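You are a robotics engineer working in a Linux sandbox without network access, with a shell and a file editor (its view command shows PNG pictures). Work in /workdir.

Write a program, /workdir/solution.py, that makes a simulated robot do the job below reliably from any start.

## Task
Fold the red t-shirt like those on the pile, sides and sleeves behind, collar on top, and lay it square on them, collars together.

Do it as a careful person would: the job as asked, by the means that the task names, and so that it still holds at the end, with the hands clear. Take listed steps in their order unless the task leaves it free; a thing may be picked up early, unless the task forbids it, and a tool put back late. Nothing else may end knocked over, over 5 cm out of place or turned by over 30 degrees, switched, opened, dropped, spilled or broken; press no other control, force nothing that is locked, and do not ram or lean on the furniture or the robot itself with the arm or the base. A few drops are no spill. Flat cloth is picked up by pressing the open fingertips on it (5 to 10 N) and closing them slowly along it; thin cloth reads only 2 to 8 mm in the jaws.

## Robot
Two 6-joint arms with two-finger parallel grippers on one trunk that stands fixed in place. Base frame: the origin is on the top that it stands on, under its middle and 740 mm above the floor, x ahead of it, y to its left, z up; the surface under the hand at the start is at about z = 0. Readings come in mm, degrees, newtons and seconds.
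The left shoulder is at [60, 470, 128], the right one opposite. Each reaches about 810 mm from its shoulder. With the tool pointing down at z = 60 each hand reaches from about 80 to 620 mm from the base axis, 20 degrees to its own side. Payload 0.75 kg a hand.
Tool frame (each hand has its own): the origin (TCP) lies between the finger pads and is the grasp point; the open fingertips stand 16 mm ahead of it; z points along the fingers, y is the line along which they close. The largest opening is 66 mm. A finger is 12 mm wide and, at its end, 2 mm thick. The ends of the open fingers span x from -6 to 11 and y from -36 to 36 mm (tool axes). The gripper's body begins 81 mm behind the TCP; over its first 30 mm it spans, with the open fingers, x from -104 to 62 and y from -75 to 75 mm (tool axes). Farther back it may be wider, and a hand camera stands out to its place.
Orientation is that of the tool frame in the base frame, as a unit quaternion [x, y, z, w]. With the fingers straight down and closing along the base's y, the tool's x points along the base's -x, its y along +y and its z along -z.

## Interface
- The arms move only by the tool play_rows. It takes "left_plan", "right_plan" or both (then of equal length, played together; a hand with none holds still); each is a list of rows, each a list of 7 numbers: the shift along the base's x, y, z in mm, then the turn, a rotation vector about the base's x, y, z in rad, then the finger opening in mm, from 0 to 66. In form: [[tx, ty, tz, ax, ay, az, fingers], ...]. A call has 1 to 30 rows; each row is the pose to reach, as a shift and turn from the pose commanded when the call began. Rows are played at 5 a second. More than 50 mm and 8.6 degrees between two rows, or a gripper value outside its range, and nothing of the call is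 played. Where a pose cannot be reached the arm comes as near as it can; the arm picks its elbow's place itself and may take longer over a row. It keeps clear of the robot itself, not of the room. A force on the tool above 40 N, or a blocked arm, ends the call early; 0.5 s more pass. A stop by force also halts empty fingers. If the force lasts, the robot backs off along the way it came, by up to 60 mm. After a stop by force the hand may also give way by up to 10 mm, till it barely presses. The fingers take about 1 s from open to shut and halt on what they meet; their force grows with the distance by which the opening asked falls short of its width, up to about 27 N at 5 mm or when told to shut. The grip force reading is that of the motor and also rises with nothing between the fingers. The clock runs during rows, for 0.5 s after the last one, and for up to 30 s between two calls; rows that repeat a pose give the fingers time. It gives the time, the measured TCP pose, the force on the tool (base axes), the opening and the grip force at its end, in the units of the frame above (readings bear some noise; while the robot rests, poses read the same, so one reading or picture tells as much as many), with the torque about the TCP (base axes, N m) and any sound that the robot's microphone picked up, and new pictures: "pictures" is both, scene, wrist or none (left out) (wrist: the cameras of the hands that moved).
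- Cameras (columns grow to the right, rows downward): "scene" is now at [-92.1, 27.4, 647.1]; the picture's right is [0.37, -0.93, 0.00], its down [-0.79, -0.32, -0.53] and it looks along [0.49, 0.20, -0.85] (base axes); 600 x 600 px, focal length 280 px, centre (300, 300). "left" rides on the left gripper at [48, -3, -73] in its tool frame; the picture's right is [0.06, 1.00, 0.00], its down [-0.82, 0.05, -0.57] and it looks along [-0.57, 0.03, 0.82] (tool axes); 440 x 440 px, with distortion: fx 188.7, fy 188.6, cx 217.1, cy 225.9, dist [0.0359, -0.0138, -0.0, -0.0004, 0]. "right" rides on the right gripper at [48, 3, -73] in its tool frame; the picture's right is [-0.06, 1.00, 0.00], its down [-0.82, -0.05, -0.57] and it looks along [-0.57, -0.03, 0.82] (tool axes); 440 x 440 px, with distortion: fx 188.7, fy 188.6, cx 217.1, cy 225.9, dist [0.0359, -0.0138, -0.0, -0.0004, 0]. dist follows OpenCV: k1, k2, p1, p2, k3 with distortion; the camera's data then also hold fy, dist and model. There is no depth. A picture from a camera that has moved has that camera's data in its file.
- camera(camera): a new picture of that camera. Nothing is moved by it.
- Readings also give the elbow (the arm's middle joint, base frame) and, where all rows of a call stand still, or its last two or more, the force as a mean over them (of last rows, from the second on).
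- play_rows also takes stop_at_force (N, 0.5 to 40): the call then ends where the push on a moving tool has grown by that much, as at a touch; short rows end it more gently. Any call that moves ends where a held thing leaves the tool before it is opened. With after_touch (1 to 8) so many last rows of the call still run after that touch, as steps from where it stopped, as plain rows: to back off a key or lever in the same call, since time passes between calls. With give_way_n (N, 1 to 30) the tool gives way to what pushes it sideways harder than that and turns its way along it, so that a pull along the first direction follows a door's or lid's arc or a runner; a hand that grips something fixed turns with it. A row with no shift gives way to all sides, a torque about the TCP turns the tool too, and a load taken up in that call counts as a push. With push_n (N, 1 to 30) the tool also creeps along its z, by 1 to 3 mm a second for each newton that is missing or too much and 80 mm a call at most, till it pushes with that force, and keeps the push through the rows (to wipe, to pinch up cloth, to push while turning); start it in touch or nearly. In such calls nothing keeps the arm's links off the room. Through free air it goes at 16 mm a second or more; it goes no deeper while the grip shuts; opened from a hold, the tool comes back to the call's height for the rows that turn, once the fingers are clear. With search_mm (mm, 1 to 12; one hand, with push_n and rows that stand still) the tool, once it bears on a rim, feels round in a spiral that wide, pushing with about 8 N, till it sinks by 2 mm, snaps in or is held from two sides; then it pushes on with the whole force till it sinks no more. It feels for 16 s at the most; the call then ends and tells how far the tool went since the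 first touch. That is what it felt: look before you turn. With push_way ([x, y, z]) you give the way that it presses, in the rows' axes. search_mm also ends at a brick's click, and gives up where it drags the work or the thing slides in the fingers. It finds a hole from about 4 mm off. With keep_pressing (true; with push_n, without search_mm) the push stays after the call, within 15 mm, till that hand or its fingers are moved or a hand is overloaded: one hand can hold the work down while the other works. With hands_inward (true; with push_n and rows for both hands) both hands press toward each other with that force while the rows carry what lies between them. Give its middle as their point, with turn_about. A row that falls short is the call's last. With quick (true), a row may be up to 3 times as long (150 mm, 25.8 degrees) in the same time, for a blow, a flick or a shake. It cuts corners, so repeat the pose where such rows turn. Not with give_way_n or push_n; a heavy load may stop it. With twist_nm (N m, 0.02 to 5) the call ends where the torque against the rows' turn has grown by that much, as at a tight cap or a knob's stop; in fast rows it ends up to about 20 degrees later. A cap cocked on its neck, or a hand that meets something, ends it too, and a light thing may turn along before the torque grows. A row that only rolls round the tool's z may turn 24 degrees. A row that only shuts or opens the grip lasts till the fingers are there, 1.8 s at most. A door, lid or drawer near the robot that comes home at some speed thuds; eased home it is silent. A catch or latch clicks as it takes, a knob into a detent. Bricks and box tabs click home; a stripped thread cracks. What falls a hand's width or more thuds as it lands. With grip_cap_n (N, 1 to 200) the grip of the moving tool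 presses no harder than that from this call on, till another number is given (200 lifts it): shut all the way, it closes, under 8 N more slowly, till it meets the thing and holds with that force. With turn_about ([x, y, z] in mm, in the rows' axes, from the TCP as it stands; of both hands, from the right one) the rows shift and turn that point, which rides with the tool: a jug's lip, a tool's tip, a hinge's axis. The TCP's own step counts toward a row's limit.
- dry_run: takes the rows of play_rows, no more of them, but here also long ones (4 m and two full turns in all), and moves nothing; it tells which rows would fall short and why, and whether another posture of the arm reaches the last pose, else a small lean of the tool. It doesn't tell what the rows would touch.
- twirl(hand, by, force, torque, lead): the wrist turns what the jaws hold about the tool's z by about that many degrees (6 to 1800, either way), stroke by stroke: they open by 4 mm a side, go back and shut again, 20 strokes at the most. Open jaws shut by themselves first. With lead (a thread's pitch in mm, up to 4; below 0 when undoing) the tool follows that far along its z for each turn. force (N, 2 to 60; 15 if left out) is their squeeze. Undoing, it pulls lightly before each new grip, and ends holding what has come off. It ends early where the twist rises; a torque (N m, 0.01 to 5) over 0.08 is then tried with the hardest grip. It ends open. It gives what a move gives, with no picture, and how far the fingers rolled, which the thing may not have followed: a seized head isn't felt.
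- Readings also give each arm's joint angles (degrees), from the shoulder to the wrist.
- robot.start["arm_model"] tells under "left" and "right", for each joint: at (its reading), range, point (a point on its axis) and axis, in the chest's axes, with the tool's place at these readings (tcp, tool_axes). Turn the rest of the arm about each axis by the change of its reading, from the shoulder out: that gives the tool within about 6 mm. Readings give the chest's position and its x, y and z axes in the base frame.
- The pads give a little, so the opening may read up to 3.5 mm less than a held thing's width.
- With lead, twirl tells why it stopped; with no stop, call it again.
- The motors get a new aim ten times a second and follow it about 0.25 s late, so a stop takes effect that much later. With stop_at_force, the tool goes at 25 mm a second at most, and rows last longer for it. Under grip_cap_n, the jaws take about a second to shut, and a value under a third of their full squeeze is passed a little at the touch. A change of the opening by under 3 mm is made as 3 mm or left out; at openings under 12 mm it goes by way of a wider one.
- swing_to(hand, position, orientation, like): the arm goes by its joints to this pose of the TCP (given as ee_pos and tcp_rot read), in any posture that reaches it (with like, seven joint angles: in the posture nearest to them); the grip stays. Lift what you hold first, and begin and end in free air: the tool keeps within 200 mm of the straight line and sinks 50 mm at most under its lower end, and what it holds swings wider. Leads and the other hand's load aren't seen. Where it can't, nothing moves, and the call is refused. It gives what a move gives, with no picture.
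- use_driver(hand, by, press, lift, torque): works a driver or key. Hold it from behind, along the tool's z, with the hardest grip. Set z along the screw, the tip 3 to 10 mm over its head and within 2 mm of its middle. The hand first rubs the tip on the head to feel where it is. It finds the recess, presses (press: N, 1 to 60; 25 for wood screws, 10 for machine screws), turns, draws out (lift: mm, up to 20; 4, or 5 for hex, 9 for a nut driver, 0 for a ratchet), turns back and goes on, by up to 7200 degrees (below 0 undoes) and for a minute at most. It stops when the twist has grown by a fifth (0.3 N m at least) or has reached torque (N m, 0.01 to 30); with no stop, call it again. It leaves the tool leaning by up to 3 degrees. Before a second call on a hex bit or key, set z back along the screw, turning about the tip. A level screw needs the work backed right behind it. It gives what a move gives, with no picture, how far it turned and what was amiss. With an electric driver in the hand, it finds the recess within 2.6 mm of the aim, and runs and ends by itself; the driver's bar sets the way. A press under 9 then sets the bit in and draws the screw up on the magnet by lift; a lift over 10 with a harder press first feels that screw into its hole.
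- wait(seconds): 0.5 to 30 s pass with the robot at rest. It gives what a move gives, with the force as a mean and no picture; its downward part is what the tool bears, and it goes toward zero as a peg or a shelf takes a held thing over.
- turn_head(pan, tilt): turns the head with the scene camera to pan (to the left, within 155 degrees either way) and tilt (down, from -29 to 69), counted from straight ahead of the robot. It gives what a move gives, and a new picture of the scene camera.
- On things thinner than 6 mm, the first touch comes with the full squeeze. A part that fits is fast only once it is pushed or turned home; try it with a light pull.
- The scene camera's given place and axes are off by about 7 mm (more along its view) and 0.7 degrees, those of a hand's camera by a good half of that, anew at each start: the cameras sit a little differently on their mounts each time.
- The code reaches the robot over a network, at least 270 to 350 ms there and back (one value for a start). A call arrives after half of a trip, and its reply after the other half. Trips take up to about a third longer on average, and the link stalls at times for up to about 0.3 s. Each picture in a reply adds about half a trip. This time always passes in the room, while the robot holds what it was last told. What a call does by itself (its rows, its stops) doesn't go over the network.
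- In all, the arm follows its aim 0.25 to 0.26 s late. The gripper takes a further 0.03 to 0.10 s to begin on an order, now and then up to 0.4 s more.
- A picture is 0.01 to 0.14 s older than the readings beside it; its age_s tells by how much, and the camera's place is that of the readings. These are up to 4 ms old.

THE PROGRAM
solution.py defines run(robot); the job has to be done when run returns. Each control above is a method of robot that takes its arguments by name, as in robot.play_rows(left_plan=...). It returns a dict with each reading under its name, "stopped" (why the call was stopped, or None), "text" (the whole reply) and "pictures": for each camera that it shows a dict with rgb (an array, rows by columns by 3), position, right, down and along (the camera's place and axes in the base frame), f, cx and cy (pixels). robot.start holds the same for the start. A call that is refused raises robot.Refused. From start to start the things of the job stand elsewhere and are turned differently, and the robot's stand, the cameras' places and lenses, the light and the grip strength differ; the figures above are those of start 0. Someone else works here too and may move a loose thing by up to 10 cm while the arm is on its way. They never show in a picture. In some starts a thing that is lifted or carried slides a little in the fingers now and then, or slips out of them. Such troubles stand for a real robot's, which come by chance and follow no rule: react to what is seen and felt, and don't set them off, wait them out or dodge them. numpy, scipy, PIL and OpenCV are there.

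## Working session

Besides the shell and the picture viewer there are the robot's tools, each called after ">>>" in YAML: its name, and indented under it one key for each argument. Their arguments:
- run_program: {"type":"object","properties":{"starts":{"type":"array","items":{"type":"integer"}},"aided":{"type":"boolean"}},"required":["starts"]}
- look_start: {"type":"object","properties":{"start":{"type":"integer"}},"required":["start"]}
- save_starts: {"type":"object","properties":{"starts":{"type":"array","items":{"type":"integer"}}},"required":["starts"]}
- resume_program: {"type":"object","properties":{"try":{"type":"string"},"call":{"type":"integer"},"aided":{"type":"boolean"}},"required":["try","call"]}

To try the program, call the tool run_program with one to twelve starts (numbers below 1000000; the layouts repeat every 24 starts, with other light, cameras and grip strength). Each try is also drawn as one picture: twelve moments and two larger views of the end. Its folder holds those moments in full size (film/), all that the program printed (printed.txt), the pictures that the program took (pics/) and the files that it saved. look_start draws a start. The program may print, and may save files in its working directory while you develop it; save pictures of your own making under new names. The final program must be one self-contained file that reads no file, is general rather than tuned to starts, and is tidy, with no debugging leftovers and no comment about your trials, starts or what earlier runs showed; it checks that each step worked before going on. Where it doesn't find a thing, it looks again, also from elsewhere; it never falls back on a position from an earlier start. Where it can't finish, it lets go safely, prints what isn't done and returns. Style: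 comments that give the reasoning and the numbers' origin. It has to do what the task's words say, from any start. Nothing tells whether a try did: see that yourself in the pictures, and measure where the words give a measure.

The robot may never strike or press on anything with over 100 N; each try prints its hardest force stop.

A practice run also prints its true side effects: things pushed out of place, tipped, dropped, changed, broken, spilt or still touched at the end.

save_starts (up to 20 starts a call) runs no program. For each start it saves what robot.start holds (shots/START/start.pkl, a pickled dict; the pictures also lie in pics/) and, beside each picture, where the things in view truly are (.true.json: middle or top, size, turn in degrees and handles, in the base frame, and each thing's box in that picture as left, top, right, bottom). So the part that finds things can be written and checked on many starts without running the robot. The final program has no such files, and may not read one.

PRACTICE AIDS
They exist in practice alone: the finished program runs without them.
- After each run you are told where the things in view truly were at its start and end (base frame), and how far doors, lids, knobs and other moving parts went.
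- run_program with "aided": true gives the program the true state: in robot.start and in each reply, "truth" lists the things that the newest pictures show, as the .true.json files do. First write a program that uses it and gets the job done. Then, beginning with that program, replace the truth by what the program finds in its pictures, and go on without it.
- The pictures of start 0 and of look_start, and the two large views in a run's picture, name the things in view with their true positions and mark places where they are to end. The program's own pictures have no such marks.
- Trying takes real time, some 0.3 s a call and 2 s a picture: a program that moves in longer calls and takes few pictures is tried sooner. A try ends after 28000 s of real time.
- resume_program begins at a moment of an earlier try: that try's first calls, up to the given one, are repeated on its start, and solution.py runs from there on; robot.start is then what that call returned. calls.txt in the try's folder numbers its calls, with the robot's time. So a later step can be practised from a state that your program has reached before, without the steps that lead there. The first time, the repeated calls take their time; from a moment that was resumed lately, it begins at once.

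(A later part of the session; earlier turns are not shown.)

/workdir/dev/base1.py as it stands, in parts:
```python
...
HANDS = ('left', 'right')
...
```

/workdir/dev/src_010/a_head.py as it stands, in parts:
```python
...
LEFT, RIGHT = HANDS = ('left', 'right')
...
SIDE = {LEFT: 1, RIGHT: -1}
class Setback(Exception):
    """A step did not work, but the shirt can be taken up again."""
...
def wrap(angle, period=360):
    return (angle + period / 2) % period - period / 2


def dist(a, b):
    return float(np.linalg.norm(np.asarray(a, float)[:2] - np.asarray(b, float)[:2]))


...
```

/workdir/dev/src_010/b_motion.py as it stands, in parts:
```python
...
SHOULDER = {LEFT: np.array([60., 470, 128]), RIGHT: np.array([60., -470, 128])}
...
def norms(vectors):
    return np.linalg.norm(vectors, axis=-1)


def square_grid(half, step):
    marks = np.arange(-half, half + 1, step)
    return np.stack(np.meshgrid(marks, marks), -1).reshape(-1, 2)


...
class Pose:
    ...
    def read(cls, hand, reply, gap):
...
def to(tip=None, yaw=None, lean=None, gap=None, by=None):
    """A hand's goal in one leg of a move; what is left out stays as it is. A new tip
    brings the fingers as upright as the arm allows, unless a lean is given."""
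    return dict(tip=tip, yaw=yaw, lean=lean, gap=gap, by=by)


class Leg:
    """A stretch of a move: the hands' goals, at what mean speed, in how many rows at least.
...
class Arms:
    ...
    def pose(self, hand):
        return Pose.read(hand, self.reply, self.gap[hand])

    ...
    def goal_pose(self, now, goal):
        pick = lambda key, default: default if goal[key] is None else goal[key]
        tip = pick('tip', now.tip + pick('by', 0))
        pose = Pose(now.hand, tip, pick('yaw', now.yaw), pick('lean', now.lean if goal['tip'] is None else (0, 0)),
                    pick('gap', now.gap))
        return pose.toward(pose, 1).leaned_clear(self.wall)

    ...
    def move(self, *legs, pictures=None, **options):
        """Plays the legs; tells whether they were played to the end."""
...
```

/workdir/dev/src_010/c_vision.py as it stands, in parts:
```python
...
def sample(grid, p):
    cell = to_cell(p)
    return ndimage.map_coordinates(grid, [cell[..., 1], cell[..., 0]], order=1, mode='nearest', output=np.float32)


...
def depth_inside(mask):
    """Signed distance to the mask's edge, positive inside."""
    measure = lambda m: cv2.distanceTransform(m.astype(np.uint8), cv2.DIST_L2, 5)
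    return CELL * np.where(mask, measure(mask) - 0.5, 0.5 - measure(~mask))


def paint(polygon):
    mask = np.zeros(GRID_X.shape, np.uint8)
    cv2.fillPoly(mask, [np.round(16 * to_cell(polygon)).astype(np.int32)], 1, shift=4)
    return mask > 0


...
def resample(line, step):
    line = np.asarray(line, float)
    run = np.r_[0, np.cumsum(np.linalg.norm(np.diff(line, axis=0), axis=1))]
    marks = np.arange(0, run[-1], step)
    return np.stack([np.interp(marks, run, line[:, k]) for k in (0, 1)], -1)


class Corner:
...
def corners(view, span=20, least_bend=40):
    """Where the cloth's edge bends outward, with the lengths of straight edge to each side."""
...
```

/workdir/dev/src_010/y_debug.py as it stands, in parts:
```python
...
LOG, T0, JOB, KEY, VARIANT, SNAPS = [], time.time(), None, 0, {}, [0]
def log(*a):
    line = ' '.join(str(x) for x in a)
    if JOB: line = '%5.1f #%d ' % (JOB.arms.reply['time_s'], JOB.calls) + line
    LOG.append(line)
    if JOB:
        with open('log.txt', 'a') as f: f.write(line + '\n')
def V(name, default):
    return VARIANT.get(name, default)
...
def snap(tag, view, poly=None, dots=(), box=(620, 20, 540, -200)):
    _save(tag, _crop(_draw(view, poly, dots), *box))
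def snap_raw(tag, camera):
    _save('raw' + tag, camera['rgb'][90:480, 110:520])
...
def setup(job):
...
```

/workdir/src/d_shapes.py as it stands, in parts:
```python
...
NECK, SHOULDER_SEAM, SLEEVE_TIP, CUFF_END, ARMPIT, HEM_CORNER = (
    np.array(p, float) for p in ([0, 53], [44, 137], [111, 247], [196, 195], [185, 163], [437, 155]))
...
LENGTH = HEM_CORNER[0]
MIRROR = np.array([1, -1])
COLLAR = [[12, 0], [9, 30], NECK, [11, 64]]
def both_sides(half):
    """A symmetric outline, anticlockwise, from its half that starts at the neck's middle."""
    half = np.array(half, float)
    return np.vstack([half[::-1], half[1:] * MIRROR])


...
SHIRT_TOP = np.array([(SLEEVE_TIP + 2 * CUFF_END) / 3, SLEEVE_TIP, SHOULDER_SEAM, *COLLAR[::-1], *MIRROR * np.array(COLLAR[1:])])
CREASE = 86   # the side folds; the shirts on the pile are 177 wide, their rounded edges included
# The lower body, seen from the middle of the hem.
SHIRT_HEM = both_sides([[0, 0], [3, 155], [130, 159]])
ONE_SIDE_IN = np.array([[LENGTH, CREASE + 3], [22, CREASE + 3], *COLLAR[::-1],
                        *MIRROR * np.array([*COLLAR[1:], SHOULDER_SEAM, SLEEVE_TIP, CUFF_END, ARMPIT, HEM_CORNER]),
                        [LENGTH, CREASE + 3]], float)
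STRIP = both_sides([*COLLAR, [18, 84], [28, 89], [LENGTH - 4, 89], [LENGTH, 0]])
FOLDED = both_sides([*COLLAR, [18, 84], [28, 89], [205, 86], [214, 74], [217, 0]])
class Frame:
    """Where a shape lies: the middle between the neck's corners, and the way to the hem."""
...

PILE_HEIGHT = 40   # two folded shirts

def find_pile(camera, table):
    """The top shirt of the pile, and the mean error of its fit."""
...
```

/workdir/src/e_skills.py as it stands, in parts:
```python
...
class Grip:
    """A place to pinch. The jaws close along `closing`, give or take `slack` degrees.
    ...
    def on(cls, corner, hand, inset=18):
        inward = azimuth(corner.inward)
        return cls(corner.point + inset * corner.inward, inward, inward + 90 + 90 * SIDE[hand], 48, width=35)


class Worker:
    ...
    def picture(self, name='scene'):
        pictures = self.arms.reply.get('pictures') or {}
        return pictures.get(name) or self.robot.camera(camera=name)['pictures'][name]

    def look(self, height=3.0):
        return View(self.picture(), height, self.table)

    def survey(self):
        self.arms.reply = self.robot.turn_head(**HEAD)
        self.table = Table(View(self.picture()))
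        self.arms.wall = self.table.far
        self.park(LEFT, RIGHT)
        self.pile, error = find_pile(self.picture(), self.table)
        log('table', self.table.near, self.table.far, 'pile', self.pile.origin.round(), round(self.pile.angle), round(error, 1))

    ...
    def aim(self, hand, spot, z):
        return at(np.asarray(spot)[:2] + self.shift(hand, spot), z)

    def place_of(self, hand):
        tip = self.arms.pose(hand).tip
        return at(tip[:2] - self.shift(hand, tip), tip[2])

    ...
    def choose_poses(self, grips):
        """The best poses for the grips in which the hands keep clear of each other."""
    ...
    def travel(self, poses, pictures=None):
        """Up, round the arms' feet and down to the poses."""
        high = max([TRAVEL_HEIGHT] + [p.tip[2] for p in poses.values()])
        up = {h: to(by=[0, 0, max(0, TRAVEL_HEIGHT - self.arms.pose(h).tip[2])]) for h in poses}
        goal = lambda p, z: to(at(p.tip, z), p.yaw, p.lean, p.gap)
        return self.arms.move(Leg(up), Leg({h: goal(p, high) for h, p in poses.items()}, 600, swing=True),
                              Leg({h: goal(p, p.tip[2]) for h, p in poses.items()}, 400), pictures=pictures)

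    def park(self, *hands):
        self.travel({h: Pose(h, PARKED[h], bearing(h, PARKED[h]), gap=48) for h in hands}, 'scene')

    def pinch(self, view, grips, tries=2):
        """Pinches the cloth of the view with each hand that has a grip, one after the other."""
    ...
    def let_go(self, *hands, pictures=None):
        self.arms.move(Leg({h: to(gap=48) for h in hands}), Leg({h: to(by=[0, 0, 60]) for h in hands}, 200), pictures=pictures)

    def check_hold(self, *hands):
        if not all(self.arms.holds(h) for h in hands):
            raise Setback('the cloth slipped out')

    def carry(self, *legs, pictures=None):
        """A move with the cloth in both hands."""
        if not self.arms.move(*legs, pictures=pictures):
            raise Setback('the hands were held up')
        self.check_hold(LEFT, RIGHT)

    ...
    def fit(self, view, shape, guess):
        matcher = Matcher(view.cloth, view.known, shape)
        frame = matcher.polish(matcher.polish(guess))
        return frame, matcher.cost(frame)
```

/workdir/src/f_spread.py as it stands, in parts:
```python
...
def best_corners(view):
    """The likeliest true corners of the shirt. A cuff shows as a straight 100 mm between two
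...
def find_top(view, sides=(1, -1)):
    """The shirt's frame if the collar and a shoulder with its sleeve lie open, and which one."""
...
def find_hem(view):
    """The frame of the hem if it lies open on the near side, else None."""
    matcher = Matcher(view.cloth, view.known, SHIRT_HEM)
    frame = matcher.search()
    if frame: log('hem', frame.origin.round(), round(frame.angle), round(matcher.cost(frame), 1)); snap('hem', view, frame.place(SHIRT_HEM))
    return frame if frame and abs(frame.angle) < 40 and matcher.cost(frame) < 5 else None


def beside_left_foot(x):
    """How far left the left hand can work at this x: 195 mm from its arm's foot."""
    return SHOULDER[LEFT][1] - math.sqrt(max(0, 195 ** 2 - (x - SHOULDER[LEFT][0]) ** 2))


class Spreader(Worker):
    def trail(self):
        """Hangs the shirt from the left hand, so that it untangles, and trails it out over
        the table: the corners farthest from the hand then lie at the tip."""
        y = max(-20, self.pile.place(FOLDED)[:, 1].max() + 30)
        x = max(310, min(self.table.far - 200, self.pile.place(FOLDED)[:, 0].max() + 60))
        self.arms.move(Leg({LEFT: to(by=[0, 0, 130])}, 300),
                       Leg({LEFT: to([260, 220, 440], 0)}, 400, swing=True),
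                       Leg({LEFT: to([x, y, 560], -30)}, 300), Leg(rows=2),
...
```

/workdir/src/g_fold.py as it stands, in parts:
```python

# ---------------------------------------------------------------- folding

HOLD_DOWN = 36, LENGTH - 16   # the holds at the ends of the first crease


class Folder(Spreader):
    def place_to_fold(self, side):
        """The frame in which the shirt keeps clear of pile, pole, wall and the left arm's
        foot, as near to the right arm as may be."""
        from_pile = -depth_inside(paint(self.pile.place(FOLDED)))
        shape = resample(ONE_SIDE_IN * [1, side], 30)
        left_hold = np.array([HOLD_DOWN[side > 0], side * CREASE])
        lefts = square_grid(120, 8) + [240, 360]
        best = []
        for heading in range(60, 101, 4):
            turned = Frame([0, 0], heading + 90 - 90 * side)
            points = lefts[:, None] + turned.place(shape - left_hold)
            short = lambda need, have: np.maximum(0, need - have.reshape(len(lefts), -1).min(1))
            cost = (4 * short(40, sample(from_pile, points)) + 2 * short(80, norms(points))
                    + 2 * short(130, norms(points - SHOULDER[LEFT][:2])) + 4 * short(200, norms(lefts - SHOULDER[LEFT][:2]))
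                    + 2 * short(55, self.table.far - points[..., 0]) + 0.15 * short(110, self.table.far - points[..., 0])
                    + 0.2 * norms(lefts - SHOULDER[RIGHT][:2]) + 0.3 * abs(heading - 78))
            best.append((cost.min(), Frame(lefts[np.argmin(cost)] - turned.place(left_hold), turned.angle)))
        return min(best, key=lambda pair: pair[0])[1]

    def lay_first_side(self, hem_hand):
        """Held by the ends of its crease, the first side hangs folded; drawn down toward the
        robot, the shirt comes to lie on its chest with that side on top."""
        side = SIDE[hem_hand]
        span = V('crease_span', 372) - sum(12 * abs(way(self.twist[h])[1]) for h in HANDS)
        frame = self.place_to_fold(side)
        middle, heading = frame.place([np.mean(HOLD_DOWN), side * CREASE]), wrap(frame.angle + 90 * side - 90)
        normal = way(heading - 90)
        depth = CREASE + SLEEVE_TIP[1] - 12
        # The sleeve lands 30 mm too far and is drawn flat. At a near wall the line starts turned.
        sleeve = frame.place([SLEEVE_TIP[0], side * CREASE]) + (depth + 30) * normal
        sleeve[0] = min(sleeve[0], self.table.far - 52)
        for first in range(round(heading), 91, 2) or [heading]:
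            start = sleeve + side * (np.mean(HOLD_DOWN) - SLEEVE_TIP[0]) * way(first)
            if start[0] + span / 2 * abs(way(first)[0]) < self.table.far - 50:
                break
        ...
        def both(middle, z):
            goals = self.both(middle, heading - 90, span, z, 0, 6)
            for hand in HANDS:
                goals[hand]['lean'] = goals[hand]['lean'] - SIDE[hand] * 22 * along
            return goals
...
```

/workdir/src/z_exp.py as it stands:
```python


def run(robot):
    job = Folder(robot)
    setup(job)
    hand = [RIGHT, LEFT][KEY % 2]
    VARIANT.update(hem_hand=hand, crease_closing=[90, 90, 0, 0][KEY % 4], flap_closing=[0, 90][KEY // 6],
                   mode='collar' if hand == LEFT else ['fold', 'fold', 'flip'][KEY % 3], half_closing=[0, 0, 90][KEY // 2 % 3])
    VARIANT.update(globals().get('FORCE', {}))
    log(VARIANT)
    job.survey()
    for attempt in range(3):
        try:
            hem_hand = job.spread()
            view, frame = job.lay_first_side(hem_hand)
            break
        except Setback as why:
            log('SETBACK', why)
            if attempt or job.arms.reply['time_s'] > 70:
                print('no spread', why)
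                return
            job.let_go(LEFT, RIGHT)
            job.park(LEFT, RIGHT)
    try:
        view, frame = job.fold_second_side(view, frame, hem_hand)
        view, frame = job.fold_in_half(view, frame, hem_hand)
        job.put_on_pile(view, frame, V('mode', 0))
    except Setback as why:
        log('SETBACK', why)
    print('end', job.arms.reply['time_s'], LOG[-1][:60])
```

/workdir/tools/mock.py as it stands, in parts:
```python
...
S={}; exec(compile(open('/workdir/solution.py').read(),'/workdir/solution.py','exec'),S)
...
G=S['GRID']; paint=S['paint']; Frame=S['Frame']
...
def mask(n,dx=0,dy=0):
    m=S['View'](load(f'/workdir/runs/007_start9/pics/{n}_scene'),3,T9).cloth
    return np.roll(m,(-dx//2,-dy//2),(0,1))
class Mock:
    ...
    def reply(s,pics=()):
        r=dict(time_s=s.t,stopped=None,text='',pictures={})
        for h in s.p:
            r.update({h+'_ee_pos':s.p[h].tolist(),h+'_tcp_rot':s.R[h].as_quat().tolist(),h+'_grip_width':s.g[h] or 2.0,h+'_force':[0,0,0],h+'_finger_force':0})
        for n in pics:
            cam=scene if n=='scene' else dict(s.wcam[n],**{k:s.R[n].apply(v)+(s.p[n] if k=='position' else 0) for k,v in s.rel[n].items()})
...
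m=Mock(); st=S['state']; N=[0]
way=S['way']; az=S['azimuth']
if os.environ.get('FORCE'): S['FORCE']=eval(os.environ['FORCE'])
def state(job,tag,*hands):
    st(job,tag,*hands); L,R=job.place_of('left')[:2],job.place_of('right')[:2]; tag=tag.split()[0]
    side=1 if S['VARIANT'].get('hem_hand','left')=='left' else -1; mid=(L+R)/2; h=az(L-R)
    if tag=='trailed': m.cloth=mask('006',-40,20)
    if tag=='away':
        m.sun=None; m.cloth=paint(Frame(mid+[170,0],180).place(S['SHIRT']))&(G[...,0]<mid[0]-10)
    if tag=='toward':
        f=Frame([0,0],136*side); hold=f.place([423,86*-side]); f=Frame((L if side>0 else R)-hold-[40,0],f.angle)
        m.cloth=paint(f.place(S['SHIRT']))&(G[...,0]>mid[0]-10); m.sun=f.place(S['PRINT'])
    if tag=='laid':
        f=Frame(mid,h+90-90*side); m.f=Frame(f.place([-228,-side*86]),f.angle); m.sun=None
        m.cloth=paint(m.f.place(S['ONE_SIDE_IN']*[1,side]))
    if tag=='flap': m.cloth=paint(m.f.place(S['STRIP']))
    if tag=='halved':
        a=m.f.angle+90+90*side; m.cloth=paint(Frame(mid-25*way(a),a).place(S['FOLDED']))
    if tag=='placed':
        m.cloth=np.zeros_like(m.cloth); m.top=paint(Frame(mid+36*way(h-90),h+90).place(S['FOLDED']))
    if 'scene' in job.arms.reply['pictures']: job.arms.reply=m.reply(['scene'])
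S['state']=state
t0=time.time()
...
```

View /workdir/out/a.png

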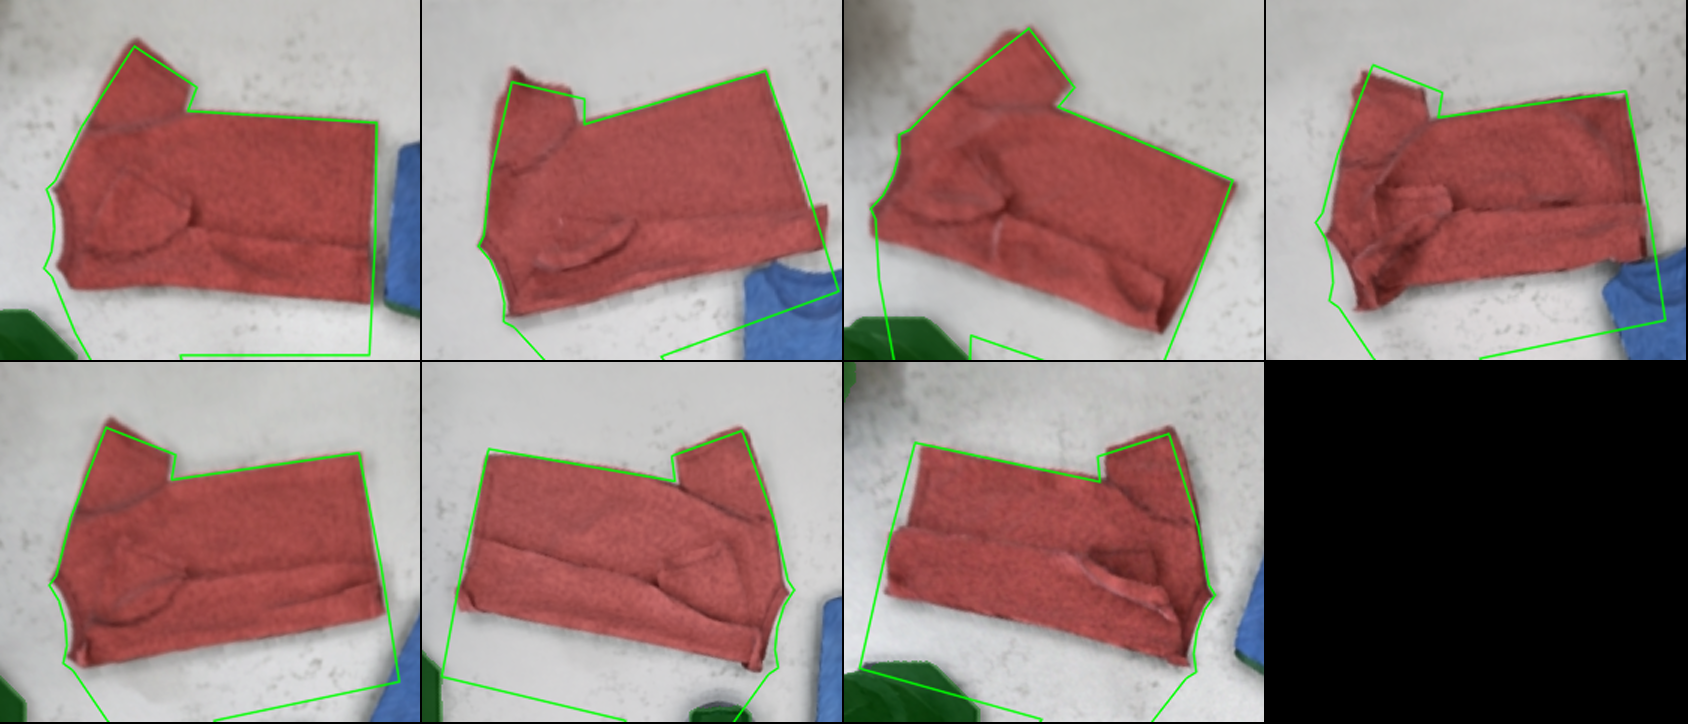

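View /workdir/runs/011_start3/film.png

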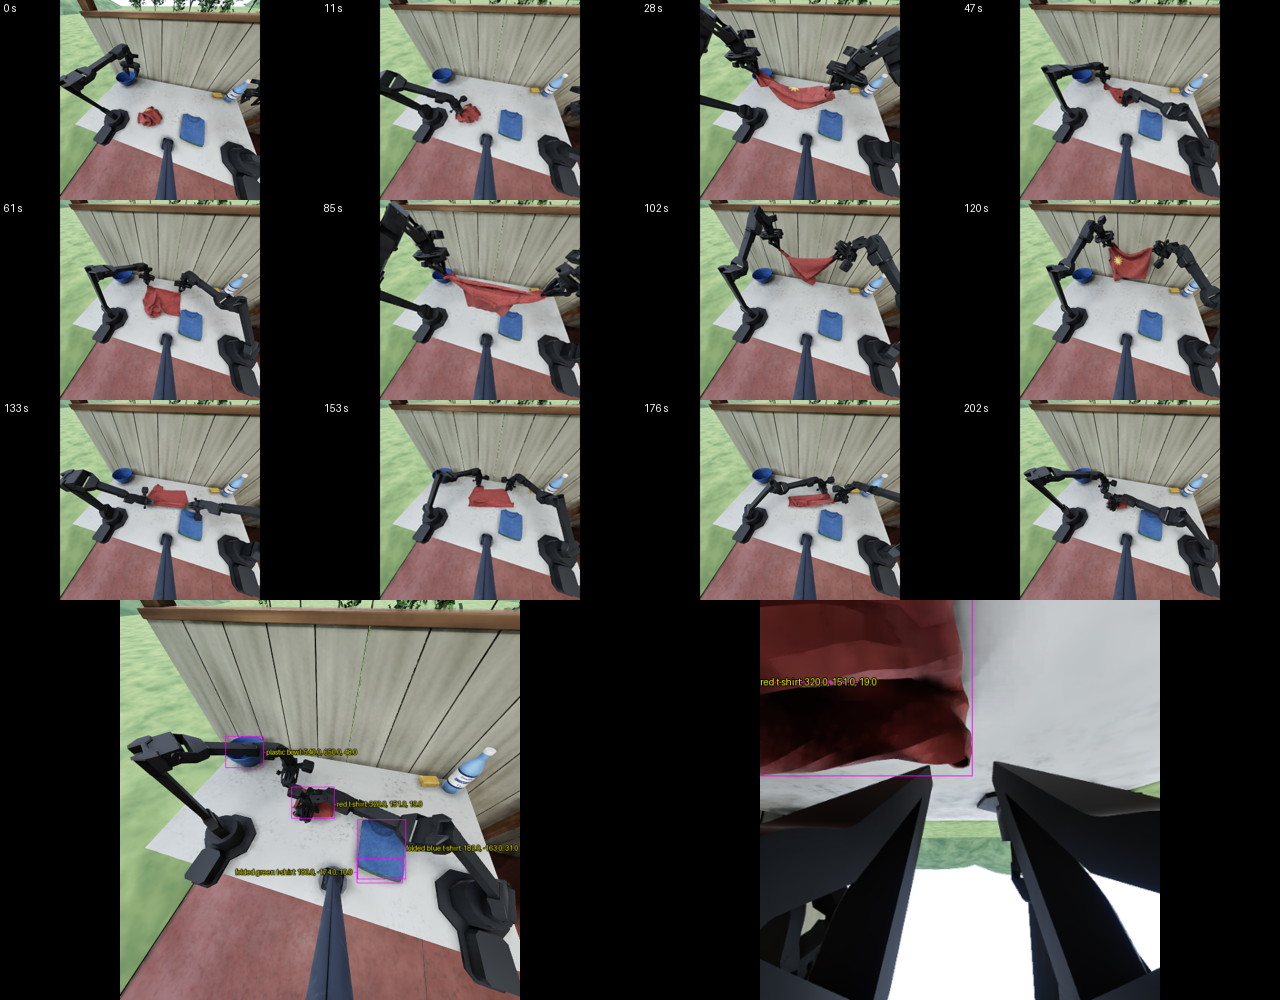

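```bash
cd /workdir; cp -r src dev/src_011; python3 - <<'E'
p='src/f_spread.py'; s=open(p).read()
a=s.index('class Spreader(')
s=s[:a]+'''HOLD_OUT = CREASE + 10   # laid down, the first fold rolls in by 10 mm from where it is held
HEM_HOLD, SHOULDER_HOLD = np.array([LENGTH - 16, -HOLD_OUT]), np.array([43, -HOLD_OUT])


class Spreader(Worker):
    def trail(self):
        """Hangs the shirt from the left hand, so that it untangles, and trails it out over
        the table: the corners farthest from the hand then lie at the tip."""
        pile = self.pile.place(FOLDED).max(0)
        x, y = max(310, min(self.table.far - 200, pile[0] + 60)), max(-20, pile[1] + 30)
        yaw = V('trail_heading', 15) + wrap(self.twist[LEFT] + 90, 180) - 90
        self.arms.move(Leg({LEFT: to(by=[0, 0, 130])}, 300),
                       Leg({LEFT: to([260, 220, 440], yaw + 30)}, 400, swing=True),
                       Leg({LEFT: to([x, y, 560], yaw)}, 300), Leg(rows=2),
                       Leg({LEFT: to([x, y + 25, 460])}, 200),
                       Leg({LEFT: to([(2 * x + 275) / 3, y + 170, 420], yaw + 20)}, 300),
                       Leg({LEFT: to([(x + 550) / 3, 380, 250])}, 300),
                       Leg({LEFT: to([275, 480, 130])}, 250), pictures='scene')
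        state(self, 'trailed', LEFT)
        self.check_hold(LEFT)
        self.twist[LEFT] = -90

    def take_first(self, view, hand, found, tries=2):
        """Pinches the first of these corners that the hand can reach."""
        grip = next((g for g in (Grip.on(c, hand) for c in found) if self.choose_poses({hand: g})), None)
        if grip is None:
            raise Setback('no corner of the shirt is within reach')
        self.pinch(view, {hand: grip}, tries)

    def take_up(self):
        """Gets a corner into the left hand, and one far from it into the right."""
        view = self.look()
        self.take_first(view, LEFT, best_corners(view), 1)
        self.trail()
        view, held = self.look(), self.place_of(LEFT)
        snap('trail', view)
        # The other sleeve tends to fall on the far side of the tip.
        tips = sorted(corners(view), key=lambda c: -dist(c.point, held) - 0.5 * c.point[0])
        self.take_first(view, RIGHT, [c for c in tips if dist(c.point, held) > 280])

    def hang(self, middle, span, heading=90, height=400):
        """Lifts the line between the hands and brings it there."""
        here, first = self.line()
        slack = min(span, self.span()) - 10
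        self.carry(Leg(self.both(here, first, slack, [max(self.place_of(h)[2] + 40, 150) for h in HANDS]), 200),
                   Leg(self.both((2 * here + middle) / 3, (2 * first + heading) / 3, slack, 330), 280, taut=True),
                   Leg(self.both(middle, heading, span, height), 220, taut=True), Leg(rows=2))

    def lay_away(self, span):
        """Lays the hanging shirt down away from the robot, so that its lowest part lies near."""
        y = np.clip(self.pile.place(FOLDED)[:, 1].max() + 215, 135, 200)
        near = 190 + max(0, y - 160)
        far = min(near + 275, self.table.far - 65)
        self.hang(np.array([near, y]), span)
        self.carry(Leg(self.both([near, y], 90, span, 345), 150), Leg(self.both([far - 25, y], 90, span, 120), 250),
                   Leg(self.both([far, y], 90, span, 80), 150), pictures='scene')
        state(self, 'away %.0f' % span, LEFT, RIGHT)

    def lay_toward(self, span):
        """Lays it down toward the robot. The right hand stays well above the pile."""
        far = min(self.table.far - 60, 530)
        near = np.clip(self.table.far - 390, 130, 210)
        y = beside_left_foot(near) - span / 2
        self.hang(np.array([far - 30, y]), span)
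        self.carry(Leg(self.both([far, y], 90, span, 350), 150), Leg(self.both([near + 30, y], 90, span, [80, 115]), 250),
                   Leg(self.both([near, y], 90, span, [40, 85]), 150), pictures='scene')
        state(self, 'toward %.0f' % span, LEFT, RIGHT)

    def hold_both_sleeves(self):
        """Lays the shirt out and takes its lowest corner, till it has hung by the sleeves."""
        span = self.span() + 35
        for _ in range(5):
            self.lay_away(min(span, 435))
            view = self.look()
            hem = find_hem(view)
            if hem:
                return view, hem
            top, side = find_top(view)
            hand, found = RIGHT, sorted(corners(view), key=lambda c: c.point[0])[:2]
            if top:
                found = [Corner(top.place(SLEEVE_TIP * [1, side]), np.array([0.23, -0.97 * side]) @ top.axes, 90, None)]
                hand = min(HANDS, key=lambda h: dist(self.place_of(h), found[0].point))
            self.let_go(hand)
            self.take_first(view, hand, found)
            span = 435 if top else self.span() + 45
        raise Setback('the shirt did not open')

    def take_crease(self, view, hand, spot, axis):
        """Moves the hand's hold to an end of the crease; axis runs from hem to collar."""
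        self.let_go(hand)
        self.pinch(view, {hand: Grip(spot, axis + 90, axis, 20, gap=40, width=65)})

    def spread(self):
        """From any heap to a hold by both ends of one side's crease."""
        self.take_up()
        view, hem = self.hold_both_sleeves()
        self.take_crease(view, RIGHT, hem.place([LENGTH - HEM_HOLD[0], HEM_HOLD[1]]), hem.angle)
        self.lay_toward(V('diagonal', 425))
        view = self.look()
        top, _ = find_top(view, [1])
        if top is None:
            raise Setback('the collar did not come to lie open')
        if (view.yellow & paint(top.place([[60, 50], [170, 50], [170, -50], [60, -50]]))).sum() < 40:
            raise Setback('the shirt lies the wrong way up')
        self.take_crease(view, LEFT, top.place(SHOULDER_HOLD * MIRROR), top.angle + 180)
'''
s=s.replace("abs(frame.angle) < 40 and matcher.cost(frame) < 5","abs(frame.angle) < 25 and matcher.cost(frame) < 3.4")
open(p,'w').write(s)

p='src/d_shapes.py'; s=open(p).read()
s=s.replace("CREASE = 86   # the side folds; the shirts on the pile are 177 wide, their rounded edges included","CREASE = 91   # the side folds")
a=s.index('ONE_SIDE_IN ='); b=s.index('STRIP =')
s=s[:a]+'''# Collar, open side and hem of a shirt whose other side is folded in.
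OPEN_SIDE = np.array([[LENGTH + 2, -45], [LENGTH + 3, 0], HEM_CORNER, ARMPIT, CUFF_END, SLEEVE_TIP, SHOULDER_SEAM,
                      *COLLAR[::-1], [9, -30], [2, -46]], float)
ONE_SIDE_IN = np.vstack([OPEN_SIDE, [[24, -CREASE], [LENGTH, -CREASE], OPEN_SIDE[0]]])
'''+s[b:]
s=s.replace("STRIP = both_sides([*COLLAR, [18, 84], [28, 89], [LENGTH - 4, 89], [LENGTH, 0]])","STRIP = both_sides([*COLLAR, [20, 86], [28, CREASE], [LENGTH - 2, CREASE], [LENGTH, 0]])")
s=s.replace('''PILE_HEIGHT = 40''','''def extent(mask, frame, axis, marks):
    """From where to where the mask reaches along one of the frame's axes, at marks on the other."""
    run = np.arange(-300, 520, 1.0)
    points = np.stack(np.broadcast_arrays(run, np.array(marks, float)[:, None])[::1 - 2 * axis], -1)
    inside = sample(mask, frame.place(points)) > 0.5
    return np.array([run[row][[0, -1]] if row.any() else [np.nan] * 2 for row in inside])


PILE_HEIGHT = 40''')
open(p,'w').write(s)

open('src/g_fold.py','w').write('''

# ---------------------------------------------------------------- folding

FOLDED_LENGTH = 224


class Folder(Spreader):
    def best_place(self, shape, hold, angles, wish):
        """The frame in which a shape keeps clear of pile, pole, wall and the left arm's foot,
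        with room for the left hand at its hold; wish gives the further cost of places."""
        from_pile = -depth_inside(paint(self.pile.place(FOLDED)))
        shape = resample(shape, 30)
        holds = square_grid(240, 8) + [200, 260]
        short = lambda need, have: np.maximum(0, need - have.reshape(len(holds), -1).min(1))
        best = []
        for angle in angles:
            turned = Frame([0, 0], angle)
            place = lambda p: holds[:, None] + turned.place(np.reshape(p, (-1, 2)) - hold)
            points = place(shape)
            cost = (4 * short(35, sample(from_pile, points)) + 3 * short(80, norms(points))
                    + 3 * short(130, norms(points - SHOULDER[LEFT][:2])) + 4 * short(200, norms(holds - SHOULDER[LEFT][:2]))
                    + 2 * short(55, self.table.far - points[..., 0]) + 0.15 * short(110, self.table.far - points[..., 0])
                    + 4 * short(30, points[..., 0] - self.table.near) + wish(place, angle))
            best.append((cost.min(), Frame(holds[np.argmin(cost)] - turned.place(hold), angle)))
        return min(best, key=lambda pair: pair[0])[1]

    def lay_first_side(self):
        """Held by the ends of its crease, the first side hangs folded; drawn down toward the
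        robot, the shirt comes to lie on its chest with that side on top."""
        span = HEM_HOLD[0] - SHOULDER_HOLD[0] + V('stretch', 18)
        frame = self.best_place(ONE_SIDE_IN, SHOULDER_HOLD, range(-112, -79, 4), lambda place, angle: (
            0.15 * norms(place([220, 0])[:, 0] - [280, 180]) + 0.3 * abs(angle + 92)))
        middle, heading, normal = frame.place((HEM_HOLD + SHOULDER_HOLD) / 2), frame.angle + 180, frame.axes[1]
        depth = HOLD_OUT + SLEEVE_TIP[1] - 12
        # The sleeve lands 30 mm too far and is drawn flat. At a near wall the line starts along it.
        sleeve = frame.place(SLEEVE_TIP) + 18 * normal
        first = heading if sleeve[0] < self.table.far - 110 else 90
        sleeve[0] = min(sleeve[0], self.table.far - 50)
        start = sleeve - ((HEM_HOLD[0] + SHOULDER_HOLD[0]) / 2 - SLEEVE_TIP[0]) * way(first)
        self.hang(start - 20 * normal, span, first, depth + 65)
        state(self, 'hung %.0f' % self.span(), LEFT, RIGHT)
        tilt = V('crease_lean', 30)
        self.carry(Leg(self.both(start, first, span, depth + 40), 80), Leg(self.both(start - 15 * normal, first, span, depth + 5), 120),
                   Leg(self.both(middle + 50 * normal, heading, span, 70, tilt), 220, taut=True))
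        self.carry(Leg(self.both(middle + 15 * normal, heading, span, 22, tilt), 120), Leg(self.both(middle, heading, span, 12, tilt), 60))
        state(self, 'laid %.0f' % self.span(), LEFT, RIGHT)
        self.let_go(LEFT, RIGHT)
        self.park(LEFT, RIGHT)
        view = self.look()
        found, error = self.fit(view, OPEN_SIDE, frame)
        creases = -extent(view.cloth, found, 1, [70, 150, 230, 310, 390])[:, 0]
        log('one_side', found.origin.round(), round(found.angle), 'from', frame.origin.round(), round(frame.angle), round(error, 1), creases)
        snap('one_side', view, found.place(ONE_SIDE_IN))
        if error > 6:
            raise Setback('the first side did not fold')
        return view, found, creases

    def fold_second_side(self, view, frame, creases):
        holds = {RIGHT: [421, 139], LEFT: [118, 226]}
        self.pinch(view, {h: Grip(frame.place(p), frame.angle + 90, 90, 50, gap=40) for h, p in holds.items()})
        outward = frame.axes[1]
        wanted = {h: np.clip(2 * CREASE - c, CREASE - 8, CREASE + 10) for h, c in zip(HANDS, (creases[:2].mean(), creases[3:].mean()))}
        legs = []
        for part in (0.15, 0.35, 0.5, 0.65, 0.85, 1):
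            goals = {}
            for hand, (down, out) in holds.items():
                gathered = 6 + 14 * abs(way(self.arms.pose(hand).yaw + 90) @ outward)
                arm = out - wanted[hand] - gathered
                turn = math.pi * part
                reach = wanted[hand] + arm * math.cos(turn) + gathered * (1 - part) ** 2 + V('flap_slack', 4) * part
                z = 0.8 * arm * math.sin(turn) + (20 if hand == RIGHT else 30) * min(1, 2 * part)
                goals[hand] = to(self.aim(hand, frame.place([down, reach]), z),
                                 lean=(1 - part) * self.arms.pose(hand).lean + part * V('flap_lean', 35) * outward)
            legs.append(Leg(goals, 160))
        self.carry(*legs[:-1])
        self.carry(legs[-1])
        state(self, 'flap', LEFT, RIGHT)
        self.let_go(LEFT, RIGHT)
        self.park(LEFT, RIGHT)
        log('sides', extent(self.look(6).cloth, frame, 1, [70, 150, 230, 310, 390]).T.tolist(), 'wanted', [round(w) for w in wanted.values()])
        return self.see_strip(frame, 'strip')

    def see_strip(self, guess, tag):
        view = self.look(8)
        frame, error = self.fit(view, STRIP, guess)
        sides = extent(view.cloth, frame, 1, [70, 150, 230, 310, 390])
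        log(tag, frame.origin.round(), round(frame.angle), 'from', guess.origin.round(), round(guess.angle), round(error, 1), np.diff(sides).T[0], np.diff(extent(view.cloth, frame, 0, [-60, 0, 60])).T[0])
        snap(tag, view, frame.place(STRIP), box=(600, -60, 540, -200))
        state(self, tag)
        if error > 8:
            raise Setback('the second side did not fold')
        return view, frame

    def turn_strip(self, frame):
        """Both hands reach both ends of the strip only if it points ahead. Two fingertips press
        on it and slide it round, the hem away from the robot, drawing it a little taut."""
        spots = {LEFT: np.array([V('press_down', 95), 15]), RIGHT: np.array([350, -40])}
        reach = lambda place, points: norms(place(points) - SHOULDER[RIGHT][:2]).max(1)
        goal = self.best_place(STRIP, [30, 66], range(-24, 1, 4), lambda place, angle: (
            0.5 * np.maximum(600, reach(place, [[30, -66], [421, -66]])) + 0.3 * abs(angle)
            + np.maximum(0, 70 - place([0, 0])[:, 0, 0]) * 0.3))
        frames = [frame]
        for part in (0.33, 0.67):
            middle = (1 - part) * frame.place([220, 0]) + part * goal.place([220, 0])
            frames.append(self.best_place(STRIP, spots[LEFT], [frame.angle + part * (goal.angle - frame.angle)],
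                                          lambda place, angle: 0.5 * norms(place([220, 0])[:, 0] - middle)))
        frames.append(goal)
        gap = V('press_gap', 0)
        yaws = {LEFT: frame.angle + 90 * (gap > 0) - 0, RIGHT: frame.angle + 90}
        goals = lambda k, z: {h: to(self.aim(h, frames[k].place(spots[h] - [SIDE[h] * 2.5 * k, 0]), z[h]),
                                    yaws[h] + frames[k].angle - frame.angle, gap=gap) for h in HANDS}
        self.travel({h: self.arms.goal_pose(self.arms.pose(h), g) for h, g in goals(0, {LEFT: 50, RIGHT: 40}).items()})
        press = dict(push_n=V('press_n', 5), push_way=[0, 0, -1])
        for hand in HANDS:
            self.arms.move(Leg({hand: goals(0, {LEFT: 28, RIGHT: 20})[hand]}, 50), Leg(rows=7), **press)
        state(self, 'pressed', LEFT, RIGHT)
        z = {h: self.place_of(h)[2] for h in HANDS}
        self.arms.move(*(Leg(goals(k, z), 110, taut=True) for k in (1, 2, 3)), **press, pictures='scene')
        state(self, 'slid', LEFT, RIGHT)
        snap_raw('slid', self.picture())
        self.arms.move(Leg({h: to(by=[0, 0, 60]) for h in HANDS}, 150))
        self.park(LEFT, RIGHT)
        return self.see_strip(goal, 'turned')

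    def pinch_far_end(self, view, frame, length, inset, gap, thick, heading):
        """Pinches the end opposite the collar near both its corners; gives the holds."""
        sides = extent(view.cloth, frame, 1, [length - 45])[0]
        holds = {}
        for hand, side in zip(HANDS, sides[::-1]):
            across = side - SIDE[hand] * V('corner_in', 24)
            holds[hand] = np.array([extent(view.cloth, frame, 0, [across])[0, 1] - inset, across])
        self.pinch(view, {h: Grip(frame.place(p), frame.angle, frame.angle + 90, 12, gap=gap, thick=thick, width=55, heading=heading)
                          for h, p in holds.items()})
        return holds

    def fold_in_half(self, view, frame):
        """Lays the hem on the shoulders."""
        heading = frame.angle + 90
        holds = self.pinch_far_end(view, frame, LENGTH, V('hem_inset', 12), 40, 12, heading)
        (down, across), span = (holds[LEFT] + holds[RIGHT]) / 2, self.span() + 8
        last = V('hem_last', 50)
        tilt = V('half_lean', 40)
        leg = lambda part, z, t, speed=180: Leg(self.both(frame.place([down + part * (last - down), across]), heading, span, z, t * tilt, 16), speed)
        self.carry(leg(0.04, 50, 0, 120), leg(0.2, 125, 0.1), leg(0.45, 165, 0.4), leg(0.7, 145, 0.7), leg(0.88, 90, 0.9), pictures='scene')
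        snap_raw('half', self.picture())
        self.carry(leg(0.97, 52, 1, 120), leg(1, 34, 1, 60))
        state(self, 'halved', LEFT, RIGHT)
        self.let_go(LEFT, RIGHT)
        self.park(LEFT, RIGHT)
        view = self.look(15)
        found, error = self.fit(view, FOLDED, frame)
        log('package', found.origin.round(), round(found.angle), 'from', frame.origin.round(), round(error, 1),
            np.diff(extent(view.cloth, found, 1, [40, 110, 180])).T[0], extent(view.cloth, frame, 0, [-60, 0, 60]).T.tolist())
        snap('package', view, found.place(FOLDED), box=(400, -60, 400, -60))
        state(self, 'package')
        return view, found

    def put_on_pile(self, view, frame):
        """Lifted by its fold and laid down toward the robot, the shirt turns over."""
        pile, error = find_pile(self.picture(), self.table)
        if pile and error < 3:
            self.pile = pile
        final = wrap(self.pile.angle + 180) + 90
        holds = self.pinch_far_end(view, frame, FOLDED_LENGTH, V('fold_inset', 12), V('fold_gap', 56), 30, final)
        (down, across), span = (holds[LEFT] + holds[RIGHT]) / 2, self.span() + 8
        hang = down - 10
        line = frame.angle + 90
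        over = lambda down, z, tilt=0: self.both(self.pile.place([down, across]), final, span, PILE_HEIGHT + z, tilt, 20)
        here = lambda down, z: self.both(frame.place([down, across]), line, span, z, 0, 16)
        self.carry(Leg(here(down - 15, 70), 120), Leg(here(down - 90, hang + 20), 160), Leg(here(down - 90, hang + 95), 160),
                   Leg(over(-20, hang + 55), 150, taut=True, ease=True), pictures='scene')
        state(self, 'lifted', LEFT, RIGHT)
        snap_raw('lifted', self.picture())
        self.carry(Leg(over(V('touch', 8) - 4, hang + 25), 50), Leg(rows=2), pictures='both')
        state(self, 'over', LEFT, RIGHT)
        snap_raw('over', self.picture())
        end = hang + V('touch', 8)
        tilt = V('final_lean', 35)
        self.carry(Leg(over(V('touch', 8), hang), 70), Leg(over(0.3 * end, 0.85 * hang, 0.3 * tilt), 110), Leg(over(0.62 * end, 0.58 * hang, 0.7 * tilt), 130),
                   Leg(over(0.85 * end, 0.36 * hang, tilt), 130))
        self.carry(Leg(over(0.96 * end, 40, tilt), 100), Leg(over(end, 20, tilt), 60))
        state(self, 'placed', LEFT, RIGHT)
        self.let_go(LEFT, RIGHT)
        self.park(LEFT, RIGHT)
        view = self.look(PILE_HEIGHT + 15)
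        log('final', extent(view.cloth, self.pile, 1, [40, 110, 180]).T.tolist(), extent(view.cloth, self.pile, 0, [-55, 0, 55]).T.tolist())
        c = self.pile.place([108, 0])
        snap('final', view, self.pile.place(FOLDED), box=(c[0] + 180, c[0] - 180, c[1] + 180, c[1] - 180))
        snap_raw('final', self.picture())
        state(self, 'end')
''')
open('src/z_exp.py','w').write('''

def run(robot):
    job = Folder(robot)
    setup(job)
    VARIANT.update(trail_heading=[15, -10, 35][KEY % 3], press_gap=[0, 36][KEY % 2], fold_gap=[56, 56, 44, 44][KEY % 4])
    VARIANT.update(globals().get('FORCE', {}))
    log(VARIANT)
    job.survey()
    for attempt in range(3):
        try:
            job.spread()
            view, frame, creases = job.lay_first_side()
            break
        except Setback as why:
            log('SETBACK', why)
            if attempt or job.arms.reply['time_s'] > 80:
                print('no spread', why)
                return
            job.let_go(LEFT, RIGHT)
            job.park(LEFT, RIGHT)
    try:
        view, frame = job.fold_second_side(view, frame, creases)
        view, frame = job.turn_strip(frame)
        view, frame = job.fold_in_half(view, frame)
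        job.put_on_pile(view, frame)
    except Setback as why:
        log('SETBACK', why)
    print('end', job.arms.reply['time_s'], LOG[-1][:60])
''')
p='tools/mock.py'; s=open(p).read()
a=s.index("def state(job,tag,*hands):"); b=s.index("S['state']=state")
s=s[:a]+'''def state(job,tag,*hands):
    st(job,tag,*hands); L,R=job.place_of('left')[:2],job.place_of('right')[:2]; tag=tag.split()[0]; mid=(L+R)/2; h=az(L-R)
    if tag=='trailed': m.cloth=mask('006',-40,20)
    if tag=='away':
        m.sun=None; m.cloth=paint(Frame(mid+[170,0],180).place(S['SHIRT']))&(G[...,0]<mid[0]-10)
    if tag=='toward':
        f=Frame([0,0],-136); hold=f.place([423,96]); f=Frame(R-hold-[40,0],f.angle)
        m.cloth=paint(f.place(S['SHIRT']))&(G[...,0]>mid[0]-10); m.sun=f.place(S['PRINT'])
    if tag=='laid':
        f=Frame(mid,h+180); m.f=Frame(f.place([-232,96]),f.angle); m.sun=None
        m.cloth=paint(m.f.place(S['ONE_SIDE_IN']))
    if tag=='flap': m.cloth=paint(m.f.place(S['STRIP']))
    if tag=='slid':
        f=Frame(L,h+180-az([255,-55])); m.f=Frame(f.place([-88,-15]),f.angle); m.cloth=paint(m.f.place(S['STRIP']))
    if tag=='halved': m.cloth=paint(m.f.place(S['FOLDED']))
    if tag=='placed':
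        m.cloth=np.zeros_like(m.cloth); m.top=paint(Frame(mid+205*way(h-90),h+90).place(S['FOLDED']))
    if 'scene' in job.arms.reply['pictures']: job.arms.reply=m.reply(['scene'])
'''+s[b:]
open(p,'w').write(s)
E
tools/build.sh; python3 tools/mock.py 620 239 -75 -24 2>&1 | tail -42 | cut -c1-175
```

```text
built
 28.5 #9 hem [233. 199.] 0 0.7
 32.1 #11 pinch right [249.  98.] closing 90 yaw 0 [0. 6.] guess [0. 0.] shift [0. 0.]
 35.2 #12 pinched real 1 r [249.  98.  14.] F[0 0 0] w2.0/0
 42.4 #14 toward 425 real 1 l [210. 345.  40.] F[0 0 0] w2.0/0 r [210. -80.  85.] F[0 0 0] w2.0/0
 42.4 #14 top [408. 283.] -136 1 0.6
 46.8 #16 pinch left [448. 180.] closing 134 yaw -136 [0. 0.] guess [0. 0.] shift [0. 0.]
 49.9 #17 pinched real 2 l [448. 180.  14.] F[0 0 0] w2.0/0
 54.0 #18 hung 396 real 2 l [551. 368. 401.] F[0 0 0] w2.0/0 r [551. -28. 401.] F[0 0 0] w2.0/0
 60.2 #20 laid 396 real 2 l [267. 492.  12.] F[0 0 0] w2.0/0 r [119. 125.  12.] F[0 0 0] w2.0/0
 64.4 #22 one_side [369. 487.] -112 from [374. 486.] -112 0.6 [92. 92. 92. 92. 92.]
 67.5 #23 pinch right [341.  45.] closing -22 yaw 68 [3. 6.] guess [0. 0.] shift [0. 0.]
 70.6 #24 pinched real 2 r [341.  45.  14.] F[0 0 0] w2.0/0
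 70.6 #25 pinch left [535. 293.] closing -22 yaw -142 [11.  9.] guess [0. 0.] shift [0. 0.]
 73.7 #26 pinched real 2 l [535. 293.  14.] F[0 0 0] w2.0/0
 77.0 #27    !! left wrist near straight (np.float64(9.037306581152482), 1, {'left': [294.0, 390.0, 43.0], 'right': [265.0, 74.0, 39.0]})
 78.3 #28 flap real 2 l [303. 387.  30.] F[0 0 0] w2.0/0 r [272.  73.  20.] F[0 0 0] w2.0/0
 78.3 #28    !! left wrist near straight (np.float64(9.037306581152441), 0, {'left': [294.0, 390.0, 43.0], 'right': [263.0, 75.0, 33.0]})
 82.9 #30 sides [[-92.0, -92.0, -92.0, -92.0, -92.0], [88.0, 88.0, 89.0, 88.0, 88.0]] wanted [90, 90]
 82.9 #30 strip [366. 486.] -112 from [369. 487.] -112 0.7 [181. 180. 180. 181. 181.] [424. 422. 424.]
 82.9 #30 strip real 3
 91.4 #33 pressed real 3 l [344. 392.  28.] F[0 0 0] w2.0/0 r [198. 176.  20.] F[0 0 0] w2.0/0
 95.7 #34 slid real 3 l [157. 208.  28.] F[0 0 0] w2.0/0 r [391.  64.  20.] F[0 0 0] w2.0/0
 99.3 #36 turned [ 65. 223.] -19 from [ 69. 224.] -20 0.7 [182. 181. 182. 181. 181.] [425. 422. 426.]
 99.3 #36 turned real 3
101.6 #37 pinch left [485. 146.] closing -19 yaw 71 [0. 0.] guess [0. 0.] shift [4. 0.]
104.7 #38 pinched real 3 l [487. 146.  17.] F[0 0 0] w2.0/0
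104.7 #39 pinch right [441.  20.] closing -19 yaw 71 [ 7. 20.] guess [0. 0.] shift [4. 0.]
107.8 #40 pinched real 3 r [443.  20.  17.] F[0 0 0] w2.0/0
113.4 #42 halved real 3 l [135. 272.  34.] F[0 0 0] w2.0/0 r [ 89. 139.  34.] F[0 0 0] w2.0/0
117.6 #44 package [ 64. 221.] -20 from [ 65. 223.] 1.3 [173. 171. 170.] [[6.0, 13.0, 13.0], [213.0, 216.0, 212.0]]
117.6 #44 package real 4
120.1 #45 pinch left [272. 212.] closing -20 yaw 58 [0. 0.] guess [0. 0.] shift [ 4. -2.]
123.2 #46 pinched real 4 l [274. 211.  26.] F[0 0 0] w2.0/0
123.2 #47 pinch right [234.  96.] closing -20 yaw 70 [ 7. 20.] guess [-0.  0.] shift [ 4. -2.]
126.3 #48 pinched real 4 r [236.  95.  26.] F[0 0 0] w2.0/0
132.0 #49 lifted real 4 l [382. -68. 286.] F[0 0 0] w2.0/0 r [ 329. -187.  285.] F[0 0 0] w2.0/0
134.1 #50 over real 4 l [360. -58. 255.] F[0 0 0] w2.0/0 r [ 307. -177.  256.] F[0 0 0] w2.0/0
139.1 #52 placed real 4 l [182.  21.  60.] F[0 0 0] w2.0/0 r [129. -99.  60.] F[0 0 0] w2.0/0
143.3 #54 final [[-88.0, -88.0, -87.0], [89.0, 89.0, 89.0]] [[-7.0, 1.0, -6.0], [206.0, 208.0, 206.0]]
143.3 #54 end real 4

cpu 4.171558856964111
```

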